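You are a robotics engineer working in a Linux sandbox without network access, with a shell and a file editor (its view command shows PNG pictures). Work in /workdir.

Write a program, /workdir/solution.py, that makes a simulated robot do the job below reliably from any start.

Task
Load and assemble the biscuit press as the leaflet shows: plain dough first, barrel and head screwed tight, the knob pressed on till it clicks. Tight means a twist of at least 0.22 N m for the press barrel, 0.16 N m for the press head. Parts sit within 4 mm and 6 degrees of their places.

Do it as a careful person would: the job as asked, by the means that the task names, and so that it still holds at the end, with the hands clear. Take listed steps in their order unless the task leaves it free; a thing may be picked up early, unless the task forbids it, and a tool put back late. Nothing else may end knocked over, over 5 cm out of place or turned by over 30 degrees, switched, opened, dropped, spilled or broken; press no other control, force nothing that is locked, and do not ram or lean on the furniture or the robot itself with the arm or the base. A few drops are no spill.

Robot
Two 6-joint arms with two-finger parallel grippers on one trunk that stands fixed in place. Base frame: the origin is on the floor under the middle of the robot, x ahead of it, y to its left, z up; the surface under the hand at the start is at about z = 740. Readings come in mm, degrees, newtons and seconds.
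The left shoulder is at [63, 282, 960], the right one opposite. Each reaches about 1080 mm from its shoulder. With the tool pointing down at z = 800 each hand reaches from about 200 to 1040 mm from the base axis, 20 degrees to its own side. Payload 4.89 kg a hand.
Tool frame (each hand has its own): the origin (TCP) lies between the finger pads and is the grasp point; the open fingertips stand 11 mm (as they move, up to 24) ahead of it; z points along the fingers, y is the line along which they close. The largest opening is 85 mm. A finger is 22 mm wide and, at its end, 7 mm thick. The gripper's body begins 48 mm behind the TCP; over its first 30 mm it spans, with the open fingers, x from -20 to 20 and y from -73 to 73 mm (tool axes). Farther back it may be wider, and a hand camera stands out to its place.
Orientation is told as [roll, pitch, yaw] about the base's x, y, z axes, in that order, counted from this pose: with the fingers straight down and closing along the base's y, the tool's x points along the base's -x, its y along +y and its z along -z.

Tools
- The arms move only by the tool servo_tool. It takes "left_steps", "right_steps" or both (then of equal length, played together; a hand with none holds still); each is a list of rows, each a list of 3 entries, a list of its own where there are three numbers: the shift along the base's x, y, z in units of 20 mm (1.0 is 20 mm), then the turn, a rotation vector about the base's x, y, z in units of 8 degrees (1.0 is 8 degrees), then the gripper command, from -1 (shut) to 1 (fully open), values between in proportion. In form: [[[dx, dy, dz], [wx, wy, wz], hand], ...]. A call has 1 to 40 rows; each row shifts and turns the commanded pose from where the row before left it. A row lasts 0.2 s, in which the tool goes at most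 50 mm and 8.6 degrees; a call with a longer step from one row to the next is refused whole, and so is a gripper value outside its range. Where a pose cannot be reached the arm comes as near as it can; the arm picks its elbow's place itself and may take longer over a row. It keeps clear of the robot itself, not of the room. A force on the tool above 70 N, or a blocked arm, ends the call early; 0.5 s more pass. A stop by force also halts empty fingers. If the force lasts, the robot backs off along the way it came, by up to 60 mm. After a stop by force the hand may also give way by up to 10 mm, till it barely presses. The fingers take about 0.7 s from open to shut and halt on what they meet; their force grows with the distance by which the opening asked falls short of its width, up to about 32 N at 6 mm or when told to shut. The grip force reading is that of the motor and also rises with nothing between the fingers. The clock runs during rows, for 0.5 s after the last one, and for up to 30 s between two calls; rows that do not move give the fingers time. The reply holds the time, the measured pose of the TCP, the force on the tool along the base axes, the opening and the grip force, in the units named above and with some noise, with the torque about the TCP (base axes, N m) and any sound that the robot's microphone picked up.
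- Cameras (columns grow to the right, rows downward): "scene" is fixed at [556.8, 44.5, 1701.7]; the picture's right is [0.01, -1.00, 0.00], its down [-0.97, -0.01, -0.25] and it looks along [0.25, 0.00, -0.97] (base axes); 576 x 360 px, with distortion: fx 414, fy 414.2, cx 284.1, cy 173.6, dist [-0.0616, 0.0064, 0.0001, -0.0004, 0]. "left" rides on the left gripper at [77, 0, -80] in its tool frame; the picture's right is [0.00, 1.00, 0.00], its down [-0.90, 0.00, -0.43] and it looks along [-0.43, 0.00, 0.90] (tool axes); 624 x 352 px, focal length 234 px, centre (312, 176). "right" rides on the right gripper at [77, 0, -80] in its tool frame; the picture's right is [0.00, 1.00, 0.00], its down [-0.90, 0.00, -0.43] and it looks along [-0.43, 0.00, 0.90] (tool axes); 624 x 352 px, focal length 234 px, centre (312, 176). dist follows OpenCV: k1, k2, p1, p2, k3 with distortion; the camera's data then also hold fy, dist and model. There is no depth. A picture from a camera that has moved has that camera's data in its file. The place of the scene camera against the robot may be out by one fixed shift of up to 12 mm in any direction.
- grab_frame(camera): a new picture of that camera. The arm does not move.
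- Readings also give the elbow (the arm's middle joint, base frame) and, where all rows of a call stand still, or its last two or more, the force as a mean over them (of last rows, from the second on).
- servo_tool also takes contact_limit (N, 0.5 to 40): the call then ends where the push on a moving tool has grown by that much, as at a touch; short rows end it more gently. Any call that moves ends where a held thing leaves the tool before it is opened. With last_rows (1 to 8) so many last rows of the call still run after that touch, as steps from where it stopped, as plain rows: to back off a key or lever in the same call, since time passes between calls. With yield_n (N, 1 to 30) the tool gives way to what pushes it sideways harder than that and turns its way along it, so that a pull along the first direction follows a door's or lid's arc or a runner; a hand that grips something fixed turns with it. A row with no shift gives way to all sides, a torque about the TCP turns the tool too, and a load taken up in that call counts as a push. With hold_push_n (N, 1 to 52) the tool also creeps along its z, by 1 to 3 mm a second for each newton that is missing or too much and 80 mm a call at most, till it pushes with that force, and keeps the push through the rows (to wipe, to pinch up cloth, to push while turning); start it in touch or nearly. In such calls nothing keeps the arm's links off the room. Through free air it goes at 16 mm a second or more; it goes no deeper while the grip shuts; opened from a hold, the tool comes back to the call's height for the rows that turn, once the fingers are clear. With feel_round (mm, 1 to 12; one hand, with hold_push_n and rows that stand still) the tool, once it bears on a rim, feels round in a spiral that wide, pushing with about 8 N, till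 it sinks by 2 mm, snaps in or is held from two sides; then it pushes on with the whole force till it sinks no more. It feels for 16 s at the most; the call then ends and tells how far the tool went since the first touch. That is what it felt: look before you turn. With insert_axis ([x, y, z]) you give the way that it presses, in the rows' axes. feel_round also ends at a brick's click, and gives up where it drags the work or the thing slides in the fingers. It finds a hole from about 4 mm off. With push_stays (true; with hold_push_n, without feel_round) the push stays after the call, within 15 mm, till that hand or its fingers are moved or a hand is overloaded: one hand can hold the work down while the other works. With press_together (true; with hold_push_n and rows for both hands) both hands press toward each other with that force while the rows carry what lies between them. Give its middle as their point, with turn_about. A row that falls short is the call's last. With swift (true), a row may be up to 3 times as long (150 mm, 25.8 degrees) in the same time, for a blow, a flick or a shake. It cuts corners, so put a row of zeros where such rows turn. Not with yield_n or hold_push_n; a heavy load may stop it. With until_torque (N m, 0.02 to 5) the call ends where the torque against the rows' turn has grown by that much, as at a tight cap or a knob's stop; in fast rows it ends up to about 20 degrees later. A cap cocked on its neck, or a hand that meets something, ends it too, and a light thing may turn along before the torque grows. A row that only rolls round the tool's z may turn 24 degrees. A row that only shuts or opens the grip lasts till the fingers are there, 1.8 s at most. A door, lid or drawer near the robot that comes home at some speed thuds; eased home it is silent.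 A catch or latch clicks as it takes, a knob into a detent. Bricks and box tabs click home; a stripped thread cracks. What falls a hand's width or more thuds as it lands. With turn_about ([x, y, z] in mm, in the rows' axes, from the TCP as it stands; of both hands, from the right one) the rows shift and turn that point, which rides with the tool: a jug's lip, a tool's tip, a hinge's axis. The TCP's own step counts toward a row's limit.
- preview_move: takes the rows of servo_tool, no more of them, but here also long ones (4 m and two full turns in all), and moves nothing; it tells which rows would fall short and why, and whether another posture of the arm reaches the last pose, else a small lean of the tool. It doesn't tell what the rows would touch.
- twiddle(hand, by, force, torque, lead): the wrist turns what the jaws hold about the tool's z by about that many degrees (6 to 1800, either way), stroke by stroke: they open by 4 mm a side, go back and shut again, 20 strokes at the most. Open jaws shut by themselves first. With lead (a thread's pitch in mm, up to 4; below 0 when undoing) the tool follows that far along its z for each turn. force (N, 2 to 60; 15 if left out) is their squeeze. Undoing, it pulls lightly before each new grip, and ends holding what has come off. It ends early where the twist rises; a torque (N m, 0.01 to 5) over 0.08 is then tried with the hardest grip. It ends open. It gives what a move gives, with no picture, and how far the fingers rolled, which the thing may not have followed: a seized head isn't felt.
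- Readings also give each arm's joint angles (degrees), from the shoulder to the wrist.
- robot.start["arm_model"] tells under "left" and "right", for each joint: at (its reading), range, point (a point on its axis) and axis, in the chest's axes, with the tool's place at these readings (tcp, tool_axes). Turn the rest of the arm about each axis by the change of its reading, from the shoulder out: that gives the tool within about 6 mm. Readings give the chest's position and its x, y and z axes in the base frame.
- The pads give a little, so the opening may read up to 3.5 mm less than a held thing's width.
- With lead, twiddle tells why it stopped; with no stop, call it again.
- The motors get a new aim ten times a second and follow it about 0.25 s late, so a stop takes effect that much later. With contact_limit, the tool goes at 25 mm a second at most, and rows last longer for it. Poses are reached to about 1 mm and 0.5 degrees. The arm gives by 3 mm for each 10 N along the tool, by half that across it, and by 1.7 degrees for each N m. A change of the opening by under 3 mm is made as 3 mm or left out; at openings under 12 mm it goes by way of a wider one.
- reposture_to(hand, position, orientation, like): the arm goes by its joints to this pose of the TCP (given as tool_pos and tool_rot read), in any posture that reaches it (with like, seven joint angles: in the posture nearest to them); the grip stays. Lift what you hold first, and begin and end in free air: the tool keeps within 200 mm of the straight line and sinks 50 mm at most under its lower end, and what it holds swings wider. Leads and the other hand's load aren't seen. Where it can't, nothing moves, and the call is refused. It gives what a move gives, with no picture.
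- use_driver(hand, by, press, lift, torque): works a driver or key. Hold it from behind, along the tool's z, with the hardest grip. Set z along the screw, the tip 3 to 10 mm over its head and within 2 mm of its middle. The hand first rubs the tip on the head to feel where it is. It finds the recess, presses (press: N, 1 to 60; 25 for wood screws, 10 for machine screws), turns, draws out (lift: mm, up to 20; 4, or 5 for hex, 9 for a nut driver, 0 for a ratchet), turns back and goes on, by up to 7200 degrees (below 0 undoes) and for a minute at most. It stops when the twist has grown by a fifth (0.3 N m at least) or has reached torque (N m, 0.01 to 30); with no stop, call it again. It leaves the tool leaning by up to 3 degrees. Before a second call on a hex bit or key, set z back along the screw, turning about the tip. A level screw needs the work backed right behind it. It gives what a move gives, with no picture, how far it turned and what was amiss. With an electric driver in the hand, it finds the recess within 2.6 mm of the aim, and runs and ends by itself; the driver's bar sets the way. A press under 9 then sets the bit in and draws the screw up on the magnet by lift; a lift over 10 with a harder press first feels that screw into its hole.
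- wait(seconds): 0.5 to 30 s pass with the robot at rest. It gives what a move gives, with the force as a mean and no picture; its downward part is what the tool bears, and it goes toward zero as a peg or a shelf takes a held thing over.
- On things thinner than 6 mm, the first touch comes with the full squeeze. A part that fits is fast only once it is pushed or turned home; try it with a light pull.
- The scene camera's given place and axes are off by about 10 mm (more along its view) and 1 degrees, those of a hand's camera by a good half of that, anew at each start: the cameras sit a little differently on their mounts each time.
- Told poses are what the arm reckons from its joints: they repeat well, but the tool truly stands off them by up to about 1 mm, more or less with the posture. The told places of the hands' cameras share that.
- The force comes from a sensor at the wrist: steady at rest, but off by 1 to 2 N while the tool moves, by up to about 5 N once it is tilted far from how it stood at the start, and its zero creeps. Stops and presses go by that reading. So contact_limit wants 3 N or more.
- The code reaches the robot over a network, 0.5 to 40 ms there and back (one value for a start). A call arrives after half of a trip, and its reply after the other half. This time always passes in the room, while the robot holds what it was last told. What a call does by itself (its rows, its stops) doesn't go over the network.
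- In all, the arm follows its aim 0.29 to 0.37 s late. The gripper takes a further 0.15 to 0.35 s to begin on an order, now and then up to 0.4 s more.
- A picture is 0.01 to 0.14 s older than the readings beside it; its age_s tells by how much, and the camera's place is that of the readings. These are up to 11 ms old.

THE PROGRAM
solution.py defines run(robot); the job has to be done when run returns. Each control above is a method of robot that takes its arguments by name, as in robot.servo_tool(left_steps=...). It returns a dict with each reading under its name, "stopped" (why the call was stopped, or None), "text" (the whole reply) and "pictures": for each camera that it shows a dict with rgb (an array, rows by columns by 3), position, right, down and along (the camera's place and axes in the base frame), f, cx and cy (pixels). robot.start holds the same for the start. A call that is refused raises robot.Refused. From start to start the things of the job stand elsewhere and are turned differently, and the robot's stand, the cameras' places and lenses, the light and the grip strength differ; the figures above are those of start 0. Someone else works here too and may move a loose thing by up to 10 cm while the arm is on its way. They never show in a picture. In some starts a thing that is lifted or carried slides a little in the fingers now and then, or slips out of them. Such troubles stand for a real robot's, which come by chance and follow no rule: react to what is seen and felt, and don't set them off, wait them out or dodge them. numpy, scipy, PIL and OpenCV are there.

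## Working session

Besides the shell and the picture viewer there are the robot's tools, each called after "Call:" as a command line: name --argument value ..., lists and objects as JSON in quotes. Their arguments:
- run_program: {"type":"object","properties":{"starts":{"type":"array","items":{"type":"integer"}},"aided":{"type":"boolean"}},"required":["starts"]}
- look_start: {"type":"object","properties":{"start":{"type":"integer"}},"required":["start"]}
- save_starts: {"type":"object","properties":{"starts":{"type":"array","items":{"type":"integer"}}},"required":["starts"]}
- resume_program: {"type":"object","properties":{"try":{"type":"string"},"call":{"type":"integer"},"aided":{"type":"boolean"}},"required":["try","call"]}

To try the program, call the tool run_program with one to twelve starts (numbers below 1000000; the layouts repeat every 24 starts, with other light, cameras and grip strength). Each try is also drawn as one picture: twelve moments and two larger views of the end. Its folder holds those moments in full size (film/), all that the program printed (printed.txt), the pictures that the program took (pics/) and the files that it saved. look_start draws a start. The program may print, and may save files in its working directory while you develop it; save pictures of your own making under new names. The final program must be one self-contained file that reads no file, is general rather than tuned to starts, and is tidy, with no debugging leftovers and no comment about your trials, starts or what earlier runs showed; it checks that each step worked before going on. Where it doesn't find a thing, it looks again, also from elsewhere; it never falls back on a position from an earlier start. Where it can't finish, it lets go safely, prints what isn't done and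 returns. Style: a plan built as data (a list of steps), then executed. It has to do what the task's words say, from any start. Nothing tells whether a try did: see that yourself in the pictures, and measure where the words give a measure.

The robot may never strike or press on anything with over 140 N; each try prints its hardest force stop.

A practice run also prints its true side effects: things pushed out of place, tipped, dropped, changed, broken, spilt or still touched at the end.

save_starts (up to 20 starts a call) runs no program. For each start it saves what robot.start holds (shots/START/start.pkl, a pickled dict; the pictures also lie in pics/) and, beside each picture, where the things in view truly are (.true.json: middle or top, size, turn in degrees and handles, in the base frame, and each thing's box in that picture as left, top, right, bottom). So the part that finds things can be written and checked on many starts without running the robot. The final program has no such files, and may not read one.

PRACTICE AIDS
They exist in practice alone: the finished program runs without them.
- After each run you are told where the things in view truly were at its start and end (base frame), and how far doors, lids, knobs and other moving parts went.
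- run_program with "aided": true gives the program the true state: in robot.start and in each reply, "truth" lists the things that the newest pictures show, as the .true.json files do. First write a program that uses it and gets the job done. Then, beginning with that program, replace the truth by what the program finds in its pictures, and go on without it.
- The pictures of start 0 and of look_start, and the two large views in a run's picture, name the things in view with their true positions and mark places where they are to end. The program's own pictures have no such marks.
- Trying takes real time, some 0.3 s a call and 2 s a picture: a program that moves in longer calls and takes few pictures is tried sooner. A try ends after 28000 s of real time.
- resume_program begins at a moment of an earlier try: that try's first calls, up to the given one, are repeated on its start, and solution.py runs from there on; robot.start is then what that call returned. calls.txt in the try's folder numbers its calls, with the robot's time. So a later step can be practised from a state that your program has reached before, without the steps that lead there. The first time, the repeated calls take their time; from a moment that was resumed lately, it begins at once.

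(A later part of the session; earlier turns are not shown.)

```bash
cd /workdir; ls dev; wc -l dev/p*.py; cat /tmp/dry2.txt | tail -40; ps aux | grep dry | head
```

```text
base.py
build.sh
cal.pkl
col.pkl
data.py
dry.py
ed.py
good_068.py.bak
layouts.pkl
lg.sh
lib.py
mont.py
p1_core.py
p2_shapes.py
p3_vision.py
p4_finding.py
p5_crew.py
p5_crew.py.cradle_tip
p5_crew.py.push_tip
p6_steps.py
pics.py
raw.py
res.py
t_bar.py
t_bsz.py
t_cal.py
t_cal2.py
t_cal3.py
t_col.py
t_col2.py
t_dbg.py
t_det.py
t_gmm.py
t_hough.py
t_ik.py
t_knob.py
t_knob2.py
t_odds.py
t_off.py
t_ov.py
t_p.py
t_prof.py
t_prof2.py
t_rect.py
t_res.py
t_rings.py
t_show.py
t_slide.py
t_tilt.py
x_data.py
x_debug.py
x_look.py
x_profiles.py
x_res.py
x_stress.py
x_t1.py
x_t2.py
x_t3.py
   349 dev/p1_core.py
   159 dev/p2_shapes.py
   173 dev/p3_vision.py
   334 dev/p4_finding.py
   531 dev/p5_crew.py
   526 dev/p6_steps.py
    21 dev/pics.py
  2093 total
8 ok picks 14 foot 752,-67 167s slack -4 hands (14, 'tighten the head') | screw the barrel on: the barrel takes no thread
11 ok picks 14 foot 778,-5 85s slack -3 hands (14, 'tighten the head') | screw the barrel on: the barrel takes no thread
20 ok picks 16 foot 752,-37 134s slack -2 hands (14, 'tighten the head') | screw the barrel on: the barrel takes no thread
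121 FAIL picks 4 foot 756,-31 33s slack -1 hands (26, 'tighten the barrel') | no tip plain | shove plain | load the plain dough: there is no way to take the plain
124 ok picks 14 foot 698,-14 75s slack 0 hands (17, 'tighten the head') | screw the barrel on: the barrel takes no thread
126 FAIL picks 7 foot 706,101 789s slack -4 hands (26, 'tighten the barrel') | screw the barrel on: the barrel takes no thread | no tip plain | shove plain | load the plain dough: the plain does not stay upright
128 ok picks 12 foot 752,-67 154s slack -4 hands (14, 'tighten the head') | screw the barrel on: the barrel takes no thread
134 ok picks 11 foot 778,11 64s slack 1 hands (14, 'tighten the head') | screw the barrel on: the barrel takes no thread
137 ok picks 14 foot 716,4 210s slack -0 hands (14, 'tighten the head') | screw the barrel on: the barrel takes no thread
143 ok picks 17 foot 722,71 204s slack 0 hands (14, 'tighten the head') | screw the barrel on: the barrel takes no thread
144 ok picks 11 foot 757,8 112s slack 2 hands (14, 'tighten the head') | screw the barrel on: the barrel takes no thread
147 ok picks 10 foot 744,-57 122s slack 3 hands (14, 'tighten the head') | no tip cocoa | shove cocoa
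149 ok picks 14 foot 723,76 78s slack 2 hands (14, 'tighten the head') | screw the barrel on: the barrel takes no thread
150 ok picks 14 foot 742,53 76s slack -2 hands (14, 'tighten the head') | screw the barrel on: the barrel takes no thread
152 ok picks 15 foot 752,-67 111s slack -4 hands (14, 'tighten the head') | screw the barrel on: the barrel takes no thread
153 ok picks 12 foot 697,92 57s slack -3 hands (14, 'tighten the head') | no tip plain | shove plain
155 ok picks 15 foot 778,-5 25s slack -3 hands (14, 'tighten the head') | screw the barrel on: the barrel takes no thread
161 ok picks 14 foot 735,-70 38s slack -3 hands (14, 'tighten the head') | screw the barrel on: the barrel takes no thread
164 ok picks 15 foot 752,-37 81s slack -2 hands (14, 'tighten the head') | screw the barrel on: the barrel takes no thread
165 ok picks 15 foot 708,100 64s slack 2 hands (14, 'tighten the head') | screw the barrel on: the barrel takes no thread
166 ok picks 12 foot 715,87 30s slack 2 hands (14, 'tighten the head') | screw the barrel on: the barrel takes no thread
168 ok picks 15 foot 711,-3 104s slack 1 hands (14, 'tighten the head') | screw the barrel on: the barrel takes no thread
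173 ok picks 15 foot 721,28 27s slack -2 hands (14, 'tighten the head') | screw the barrel on: the barrel takes no thread
185 ok picks 14 foot 716,4 23s slack -3 hands (14, 'tighten the head') | screw the barrel on: the barrel takes no thread
189 ok picks 15 foot 708,124 26s slack -2 hands (14, 'tighten the head') | screw the barrel on: the barrel takes no thread
196 ok picks 15 foot 698,-122 29s slack -4 hands (14, 'tighten the head') | screw the barrel on: the barrel takes no thread
197 ok picks 11 foot 717,-92 32s slack -2 hands (17, 'tighten the head') | no tip cocoa | shove cocoa
207 FAIL picks 7 foot 757,2 106s slack 2 hands (26, 'tighten the barrel') | screw the barrel on: the barrel takes no thread | no tip plain | shove plain | load the plain dough: the plain does not stay upright
208 FAIL picks 5 foot 776,-5 33s slack -2 hands (26, 'tighten the barrel') | no tip cocoa | shove cocoa | load the cocoa dough: the right hand cannot reach [897. -58. 854.]
209 ok picks 14 foot 723,-69 28s slack -3 hands (14, 'tighten the head') | screw the barrel on: the barrel takes no thread
210 ok picks 13 foot 774,2 35s slack -4 hands (14, 'tighten the head') | screw the barrel on: the barrel takes no thread
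212 ok picks 15 foot 752,-37 19s slack -2 hands (14, 'tighten the head') | screw the barrel on: the barrel takes no thread
244 ok picks 15 foot 782,-2 12s slack 0 hands (14, 'tighten the head') | screw the barrel on: the barrel takes no thread
246 ok picks 12 foot 706,-19 12s slack -2 hands (17, 'tighten the head') | screw the barrel on: the barrel takes no thread
247 ok picks 10 foot 716,-76 18s slack -1 hands (17, 'tighten the head') | no tip cocoa | shove cocoa
252 FAIL picks 4 foot 753,29 20s slack -3 hands (26, 'tighten the barrel') | no tip plain | shove plain | load the plain dough: there is no way to take the plain
261 ok picks 14 foot 720,-80 14s slack -1 hands (17, 'tighten the head') | screw the barrel on: the barrel takes no thread
264 ok picks 13 foot 735,-63 17s slack 0 hands (17, 'tighten the head') | screw the barrel on: the barrel takes no thread
269 ok picks 15 foot 717,-92 14s slack -2 hands (14, 'tighten the head') | screw the barrel on: the barrel takes no thread
270 ok picks 14 foot 706,89 14s slack -2 hands (14, 'tighten the head') | screw the barrel on: the barrel takes no thread
agent    14221  0.0  0.0   4320  2636 ?        S    06:03   0:00 grep dry
```

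```bash
cd /workdir; cat dev/p4_finding.py
```

```text
# ------------------------------------------------------------------------------------- finding

# The shades of each colour: mean, then spread, of log brightness, redness and yellowness.
COLOURS = {
    "marble": [(-0.15, 0.0, 0.0, 0.35, 0.015, 0.015)],
    "green": [(-0.75, -0.15, 0.10, 0.45, 0.025, 0.02)],
    "copper": [(-1.3, 0.32, 0.17, 0.45, 0.10, 0.04), (-0.7, 0.23, 0.16, 0.3, 0.045, 0.022),
               (-0.2, 0.15, 0.14, 0.3, 0.05, 0.025)],
    "yellow": [(0.0, 0.025, 0.10, 0.25, 0.015, 0.02), (-0.55, 0.04, 0.14, 0.35, 0.02, 0.025)],
    "brown": [(-1.4, 0.18, 0.07, 0.45, 0.06, 0.025), (-2.3, 0.10, 0.04, 0.3, 0.05, 0.025)],
    "white": [(0.1, -0.01, 0.0, 0.2, 0.012, 0.012), (-0.6, -0.01, 0.015, 0.35, 0.02, 0.02)],
    "steel": [(-0.1, -0.01, 0.0, 0.35, 0.015, 0.015), (-0.8, -0.05, 0.04, 0.5, 0.05, 0.03),
              (-1.8, -0.15, 0.11, 0.45, 0.06, 0.04)],
    "black": [(-1.65, 0.0, 0.0, 0.5, 0.025, 0.025)],
    "tan": [(-0.5, 0.10, 0.125, 0.33, 0.022, 0.02)],
}
SEARCH_ORDER = ["foot", "holder", "head", "plain", "cocoa", "knob", "barrel", "disc", "rod", "piston"]
IN_HOLDER = {"disc": (30.0, 40.0), "rod": (40.0, 6.0)}  # distance from its middle, height of the underside
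TWO_ENDED = ("disc", "barrel", "plain", "cocoa")  # both ends look alike
TOP_GUESS = heading(-55) + 3 * UP  # until more is known, the end that points this way is taken for the top
GOOD_MATCH, SURE_MATCH = 0.3, 0.6
MIRAGE = {"barrel": 0.1, "disc": 0.2, "rod": 0.33}  # what bare steel can gain from edges that are not its own
PROPPED = (70, 110, 155)  # tilts at which a thing may lie against another, or against the board's edge
LEANING = 27.0  # the tilt of a thing that stands half off the board
WORK_AREA = (195.0, 460.0)  # half its depth and width, around the board's middle
LEAFLET_FOOT, WALL = 168.0, 570.0  # ahead of and to the left of the board's middle
DOOR_LEVER = np.array([-350.0, 590.0, 280.0])  # from the board's middle


def find_board(pictures):
    """The board, roughly, from its green; None unless the pictures show all of it."""
    cell, origin = 4.0, np.array([200.0, -1000.0])
    seen = np.zeros((500, 300), np.uint8)
    ground = np.stack([*np.meshgrid(np.arange(300), np.arange(500)), np.zeros(seen.shape)], -1) * cell
    for picture in pictures:
        red, green, blue = np.moveaxis(cv2.GaussianBlur(picture.rgb.astype(np.float32), (0, 0), 1.0), -1, 0)
        mask = ((green > 1.25 * red + 4) & (green > 1.08 * blue + 2)).astype(np.uint8)
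        seen |= picture.sample(mask, picture.project(ground + at_height(origin, BOARD_TOP)))
    count, labels, stats, _ = cv2.connectedComponentsWithStats(cv2.morphologyEx(seen, cv2.MORPH_OPEN, np.ones((3, 3))))
    if count < 2:
        return None
    patch = np.argwhere(labels == 1 + stats[1:, cv2.CC_STAT_AREA].argmax())[:, ::-1] * cell + origin
    centre, size, angle = cv2.minAreaRect(patch.astype(np.float32))
    if norm(np.sort(size) - 2 * SHAPES["board"].stretch) > 60:
        return None
    return Thing("board", at_height(centre, TABLE_TOP), turn(((angle + 45) % 90 - 45) * UP))


def peaks(score, count, apart):
    score, found = score.copy(), []
    for _ in range(count):
        found.append(np.unravel_index(score.argmax(), score.shape))
        cv2.circle(score, (int(found[-1][1]), int(found[-1][0])), int(apart), -1e9, -1)
    return found


def best_of(pairs, count):
    return [item for _, item in sorted(pairs, key=lambda pair: -pair[0])[:count]]


class Scene:
    """What is known of the things on the table, and how to find them in pictures."""

    def __init__(self, board):
        self.board = board
        self.things = {}
        self.tops = dict.fromkeys(TWO_ENDED, TOP_GUESS)
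        self.white = {}  # each camera's colour of the table top
        self.summit = None  # the middle of the top of the half-built press

    def floor(self, points, margin=-0.5):
        local = (points - self.board.pos) @ self.board.rot
        return np.where((np.abs(local[..., :2]) < self.board.shape.stretch + margin).all(-1), BOARD_TOP, TABLE_TOP)

    def support(self, points):
        """The height of what a thing with these points rests on: the floor, or the holder if its middle is over that."""
        holder = self.things.get("holder")
        if holder is None:
            return self.floor(points)
        over = holder.distance(points.mean(-2, keepdims=True) * [1, 1, 0] + holder.middle[2] * UP) < 0
        return np.where(over, holder.pos[2] + holder.shape.height, self.floor(points))

    def gap(self, points, ignore, most):
        """Distance to the nearest thing, to the leaflet that leans behind the board, or to the wall and its door."""
        x, y, z = np.moveaxis((points - self.board.pos) @ self.board.rot, -1, 0)
        to_room = [0.8 * (LEAFLET_FOOT - x) + 0.6 * z, WALL - y, norm((points - self.board.pos - DOOR_LEVER) * [0.5, 1, 1]) - 80]
        gap = np.minimum(np.minimum.reduce(to_room), most)
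        for thing in self.others(*ignore):
            (x0, y0, z0), reach = (thing.middle - self.board.pos) @ self.board.rot, thing.shape.extent + most
            near = (z < z0 + reach) & (np.abs(y - y0) < reach) & (np.abs(x - x0) < reach)
            skim = 1.3 * UP * (thing.name == "holder")  # fingertips may skim over its top for what lies there
            gap[near] = np.minimum(gap[near], thing.distance(points[near] + skim))
        return gap

    def others(self, *names):
        return [thing for name, thing in self.things.items() if name not in names]

    def calibrate(self, pictures, hands):
        """Corrects the cameras' places by the board's edges and takes their white from the table top."""
        rough, fits = find_board(pictures) or self.board, []
        for ahead in (0, 8, -8):  # a fit can catch on the table's edge, which runs close beside the board's
            board = rough.copy()
            board.nudge(ahead * heading(0))
            for hand in hands:
                hand.lens_fix, hand.lens_trust = np.zeros(6), np.diag(1 / LENS_SPREAD)
            adjust([board], pictures, [], standing_at(TABLE_TOP), (14, 10, 7, 5, 3, 2), hands)
            fits.append((self.outline(board, pictures), board, [(hand.lens_fix, hand.lens_trust) for hand in hands]))
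        _, self.board, lenses = max(fits, key=lambda fit: fit[0])
        for hand, lens in zip(hands, lenses):
            hand.lens_fix, hand.lens_trust = lens
        strip = self.board.placed(np.array([[x, y * side, 0.0] for x in range(-140, 141, 10)
                                            for y in range(315, 376, 10) for side in (-1, 1)]))
        for hand in hands:
            views = [(picture, picture.project(strip)) for picture in pictures if picture.hand is hand]
            shades = [picture.sample(picture.rgb, pixels)[picture.sample(picture.open, pixels) > 0] for picture, pixels in views]
            self.white[hand.side] = np.median(np.vstack(shades), 0).astype(np.float32)

    def odds(self, picture, colour):
        """For each pixel, the log odds that it shows this colour and not the bare board or table."""
        if not picture.odds:
            rgb = cv2.GaussianBlur(picture.rgb.astype(np.float32), (0, 0), 0.8) / self.white[picture.hand.side]
            total = rgb.sum(-1) + 0.15
            looks = np.dstack([np.log(total / 3.15), -np.diff(rgb) / total[..., None]])
            chance = {name: sum((1 + (((looks - shade[:3]) / shade[3:]) ** 2).sum(-1) / 6) ** -4.5 / shade[3:].prod()
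                                for shade in np.float32(shades)) / len(shades) for name, shades in COLOURS.items()}
            bare = (chance["green"] * picture.silhouette(self.board, 3)
                    + chance["marble"] * ~picture.silhouette(self.board, -3)
                    + 0.1 * (sum(chance.values()) - chance["steel"]) + 5)
            chance["steel"] += chance["white"] + 0.3 * chance["black"] + 0.4 * bare  # it mirrors what is around it
            picture.odds = {name: np.log(np.minimum(value / bare, 10) + 0.1) * picture.open for name, value in chance.items()}
        return picture.odds[colour]

    def tinted(self, picture, points, hues):
        """Whether the points have a hue in this range, from red at 0 to yellow at 90, however dark they are."""
        rgb = picture.sample(picture.rgb, picture.project(points)).mean(0) / self.white[picture.hand.side]
        tint = -np.diff(rgb) / rgb.sum()
        return norm(tint) > 0.04 and hues[0] < azimuth(tint) < hues[1]

    def unexplained(self, picture, name):
        """The odds for a thing's colour, but nothing where another known thing is seen."""
        odds = self.odds(picture, SHAPES[name].colour).copy()
        for other in self.others(name, *["holder"] * (name in IN_HOLDER)):
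            odds[picture.silhouette(other, 1)] = 0
        return odds

    def seat_in_holder(self, thing):
        """The height of the thing's own seat in the holder, if it is there."""
        holder = self.things.get("holder")
        if thing.name in IN_HOLDER and holder and thing.tilt < 20 and holder.distance(at_height(thing.pos, holder.middle[2])) < 0:
            seat = holder.pos[2] + IN_HOLDER[thing.name][1]
            return seat if abs(thing.pos[2] - seat) < 3 else None
        return None

    def resting(self, thing):
        """The rule for a thing that rests on what is below it."""
        seat = self.seat_in_holder(thing)
        if seat is not None:
            rows, sides = standing_at(seat)(thing)
            weight = np.array([1, 0.03, 0.03] if thing.name == "rod" else [1, 1, 1])
            return rows * weight[:, None], sides * weight
        if self.summit is not None and norm(thing.pos - self.summit) < 15:
            return standing_at(thing.pos[2])(thing)[0][1:], 30 * swing(thing.axis, UP)[:2]
        points = thing.placed(thing.shape.rings).reshape(-1, 3)
        floor = self.support(points)
        rest = min(thing.shape.rest_tilts, key=lambda tilt: abs(tilt - thing.tilt))
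        apart = lambda: self.gap(np.vstack([points, thing.placed(thing.shape.skin)]), [thing.name], 9).min() > 6
        settled = abs(rest - thing.tilt) < 7 or (floor.min() == floor.max() and apart())
        if settled and rest in (0, 180):
            level = swing(thing.axis, UP * np.sign(thing.axis[2]))[:2]
            return np.eye(6)[2:5] * 30, 30 * np.r_[floor.max() + thing.shape.height / 2 - thing.middle[2], level]
        lowest = (points[:, 2] - floor).argmin()
        rows = [np.r_[UP, np.radians(np.cross(points[lowest] - thing.middle, UP))], np.r_[0, 0, 0, unit(np.cross(UP, thing.axis))]]
        weight = np.array([5.0, 2.0 * settled])
        return rows * weight[:, None], weight * [floor[lowest] - points[lowest, 2], rest - thing.tilt]

    def odds_on(self, thing, pictures):
        """The odds of the thing's colour at the points of it that are in view; zero where another covers it."""
        views = [(picture, picture.project(thing.placed(thing.shape.skin))) for picture in pictures]
        return np.concatenate([[]] + [picture.sample(self.unexplained(picture, thing.name), pixels)[picture.sample(picture.open, pixels) > 0]
                                      for picture, pixels in views])

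    def colour_share(self, thing, picture):
        """How much of what the picture should show of a thing has its colour."""
        odds = picture.sample(self.odds(picture, thing.shape.colour), picture.project(thing.placed(thing.shape.skin)))
        return np.count_nonzero(odds > 0) / (np.count_nonzero(odds) + 1)

    def gone(self, thing, pictures):
        """Whether the pictures clearly show something else where the thing should be."""
        odds = self.odds_on(thing, [picture for picture in pictures if norm(picture.eye - thing.middle) < 300])
        return np.count_nonzero(odds) > 70 and np.count_nonzero(odds > 0) < 0.12 * np.count_nonzero(odds)

    def outline(self, thing, pictures):
        """The share of a thing's edges that are where they are due."""
        found = [edges for picture in pictures for edges in [picture.edges(thing, [self.board, *self.others()], 2)] if edges]
        return sum(edges.support for edges in found) / (sum(edges.length.sum() for edges in found) + 20)

    def match(self, thing, pictures):
        """How well the pictures bear out a pose, by edges and by colour: about 1 at best."""
        odds = self.odds_on(thing, pictures)
        shown = np.count_nonzero(odds)
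        return self.outline(thing, pictures) * (1 + 0.35 * odds.sum() / (shown + 20)) * min(1, 3 * shown / (len(odds) + 1))

    def fit(self, thing, pictures, reaches=(5, 3, 2, 1.5)):
        adjust([thing], pictures, [self.board, *self.others()], self.resting, reaches)
        if thing.axis @ self.tops.get(thing.name, STILL) < 0:
            thing.flip()
        return self.match(thing, pictures)

    def ground(self, cell):
        """A grid over the part of the table where things may be."""
        x, y = np.meshgrid(*[np.arange(-half, half, cell) for half in WORK_AREA])
        return self.board.placed(np.stack([x, y, 0 * x], -1))

    def spots(self, name):
        """A grid of the places where a thing can stand wholly on the board."""
        spots = self.ground(12.0).reshape(-1, 3) + (BOARD_TOP - TABLE_TOP) * UP
        return spots[self.floor(spots, margin=-SHAPES[name].radius - 10) == BOARD_TOP]

    def room(self, name, spots):
        """The gap that a thing at these spots would leave to each of the others."""
        column = spots + np.multiply.outer((2, 20, 40), UP)[:, None]
        return {other.name: other.distance(column).min(0) - SHAPES[name].radius for other in self.others(name)}

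    def leads(self, name, pictures):
        """The odds of a thing's colour as a function of points, and the (spot, tilt) pairs that are worth trying."""
        shape, odds = SHAPES[name], [self.unexplained(picture, name) for picture in pictures]
        colour_at = lambda points: sum(p.sample(image, p.project(points)) for p, image in zip(pictures, odds))
        ground = self.ground(3.0)
        ground[..., 2] = self.floor(ground) + min(shape.radius, shape.height / 2)
        score = cv2.GaussianBlur(np.maximum(colour_at(ground), 0), (0, 0), shape.extent / 8)
        leads = []
        for spot in [ground[peak] for peak in peaks(score, 3, shape.extent / 2.5)]:
            propped = self.gap(spot[None], [name], 99)[0] < shape.extent or self.floor(spot, shape.extent) > self.floor(spot, -shape.extent)
            tilts = [0] if name == "holder" else [LEANING, *shape.rest_tilts, *PROPPED * int(propped)]
            leads += [(spot, tilt) for tilt in tilts if tilt <= 90 or name not in TWO_ENDED]
        return colour_at, leads

    def by_colour(self, name, pictures):
        """Likely poses: resting poses around the spots of the thing's colour, tuned to cover it."""
        shape, random, found = SHAPES[name], np.random.default_rng(0), []
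        colour_at, leads = self.leads(name, pictures)
        for spot, tilt in leads:
            tries = np.c_[np.tile(spot[:2], (12, 1)), np.arange(12) * 30]
            for spread in (1, 0.6, 0.3, 0.15):
                tries = np.repeat(tries, 10, 0)
                tries += spread * random.normal(size=tries.shape) * [shape.extent / 3, shape.extent / 3, 25]
                rots = turn(tries[:, 2:] * UP) @ turn([0, tilt, 0])
                points = (shape.skin - UP * shape.height / 2) @ rots.transpose(0, 2, 1) + (tries * [1, 1, 0])[:, None]
                height = (self.support(points) - points[..., 2]).max(1)
                merit = colour_at(points + height[:, None, None] * UP).mean(1)
                best = np.argsort(-merit)[:12]
                tries = tries[best]
            middle, rot = at_height(tries[0], height[best[0]]), rots[best[0]]
            found.append((merit[best[0]], Thing(name, middle - rot[:, 2] * shape.height / 2, rot)))
        return best_of(found, 5)

    def by_outline(self, name, pictures):
        """Likely poses by their edges: resting at the spots of the thing's colour, leaning off the board, or on the holder."""
        shape, (depth, width), found = SHAPES[name], self.board.shape.stretch, []
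        shifts = np.array(list(product(np.arange(-24, 25, 3.0), np.arange(-24, 25, 3.0), [0])))
        tries = [(spot, tilt, yaw) for spot, tilt in self.leads(name, pictures)[1] for yaw in range(0, 360, 15 if tilt % 180 else 360)]
        for yaw, out, along in ((0, depth, width), (90, width, depth), (180, depth, width), (270, width, depth)):
            tries += [(self.board.placed(out * heading(yaw) + aside * heading(yaw + 90) + 20 * UP), LEANING, yaw)
                      for aside in np.arange(-along, along + 40, 45)]
        if name in IN_HOLDER and "holder" in self.things:
            tries += [(self.things["holder"].placed(np.array([along, 0, 35])), tilt, yaw) for along in (-45, 0, 45)
                      for tilt in (0 if name == "disc" else 90, 16) for yaw in range(0, 360, 15 if tilt else 360)]
        for spot, tilt, yaw in tries:
            thing = Thing(name, STILL, self.board.rot @ turn(yaw * UP) @ turn([0, tilt, 0]))
            thing.nudge(spot - thing.middle)
            hull = thing.placed(shape.hull[::2]) + shifts[:, None]
            moves = shifts + (self.support(hull) - hull[..., 2]).max(1)[:, None] * UP
            showing = [picture for picture in pictures if picture.sample(picture.open, picture.project(spot[None]))[0]]
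            nearest = sorted(showing, key=lambda picture: norm(picture.eye - spot))[:4]
            merit = sum((picture.sweep(thing, moves) for picture in nearest), np.zeros(len(moves)))
            thing.nudge(moves[merit.argmax()])
            found.append((merit.max(), thing))
        return best_of(found, 8)

    def by_rims(self, name, pictures, cell=1.5):
        """Likely upright poses, from round edges of the right size at the right heights."""
        profile, ground, found = SHAPES[name].profile, self.ground(cell), []
        rims = profile[(profile[:, 1] > np.roll(profile[:, 1], 1)) & (profile[:, 0] > np.roll(profile[:, 0], -1))]
        offsets = np.mgrid[-33:34, -33:34][::-1].astype(np.float32) * cell
        distance = np.hypot(*offsets) + 1e-3
        for floor in (BOARD_TOP, TABLE_TOP):
            score = 0
            for radius, height in rims:
                tensor = 0
                for picture in pictures:
                    pixels = picture.project(ground + (floor - TABLE_TOP + height) * UP)
                    grain = picture.grain(picture.sample(picture.tones, pixels))
                    tensor = tensor + np.moveaxis(grain, -1, 0) * picture.sample(picture.open, pixels)
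                ring = np.exp(-((distance - radius) / cell) ** 2)
                kernels = np.stack([offsets[0] ** 2 - offsets[1] ** 2, 2 * offsets[0] * offsets[1]]) * ring / distance ** 2
                score = score + sum(cv2.filter2D(part, -1, kernel) for part, kernel in zip(tensor, kernels)) / ring.sum()
            found += [Thing(name, at_height(ground[spot], floor)) for spot in peaks(score, 3, 15)]
        return found

    def raised(self, name, pictures):
        """Likely poses off the board: in the holder, or on top of the press for a part that has slipped there."""
        if name in IN_HOLDER and "holder" in self.things:
            along, height = IN_HOLDER[name]
            return [Thing(name, self.things["holder"].placed(np.array([side * along, 0, height]))) for side in (-1, 1)]
        if name in ("barrel", "head", "knob") and self.summit is not None:
            return [Thing(name, self.summit - sunk * UP) for sunk in (2, 10)]
        return []

    def search(self, name, pictures, least):
        """Looks for a thing that is not among the known ones, and adds it if it matches at least so well."""
        solid, random = self.others(*["holder"] * (name in IN_HOLDER)), np.random.default_rng(0)
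        best, best_match = None, 0.0

        def consider(thing):
            nonlocal best, best_match
            match = self.fit(thing, pictures) - MIRAGE.get(name, 0) * (name != "rod" or thing.tilt > 20)
            if (match > best_match and (np.abs((thing.middle - self.board.pos) @ self.board.rot)[:2] < WORK_AREA).all()
                    and all(other.distance(thing.placed(thing.shape.skin)).min() > -3 for other in solid)):
                best, best_match = thing, match

        for source in (self.raised, self.by_colour, self.by_rims, self.by_outline):
            for thing in source(name, pictures):
                consider(thing)
            for _ in range(10):  # a fit can catch on a wrong edge nearby
                if 0.12 < best_match < 0.8:
                    thing = best.copy()
                    thing.nudge(random.normal(size=3) * [3.5, 3.5, 0], random.normal() * 7 * UP)
                    consider(thing)
            if best_match > SURE_MATCH:
                break
        if best_match > least:
            self.things[name] = best
```

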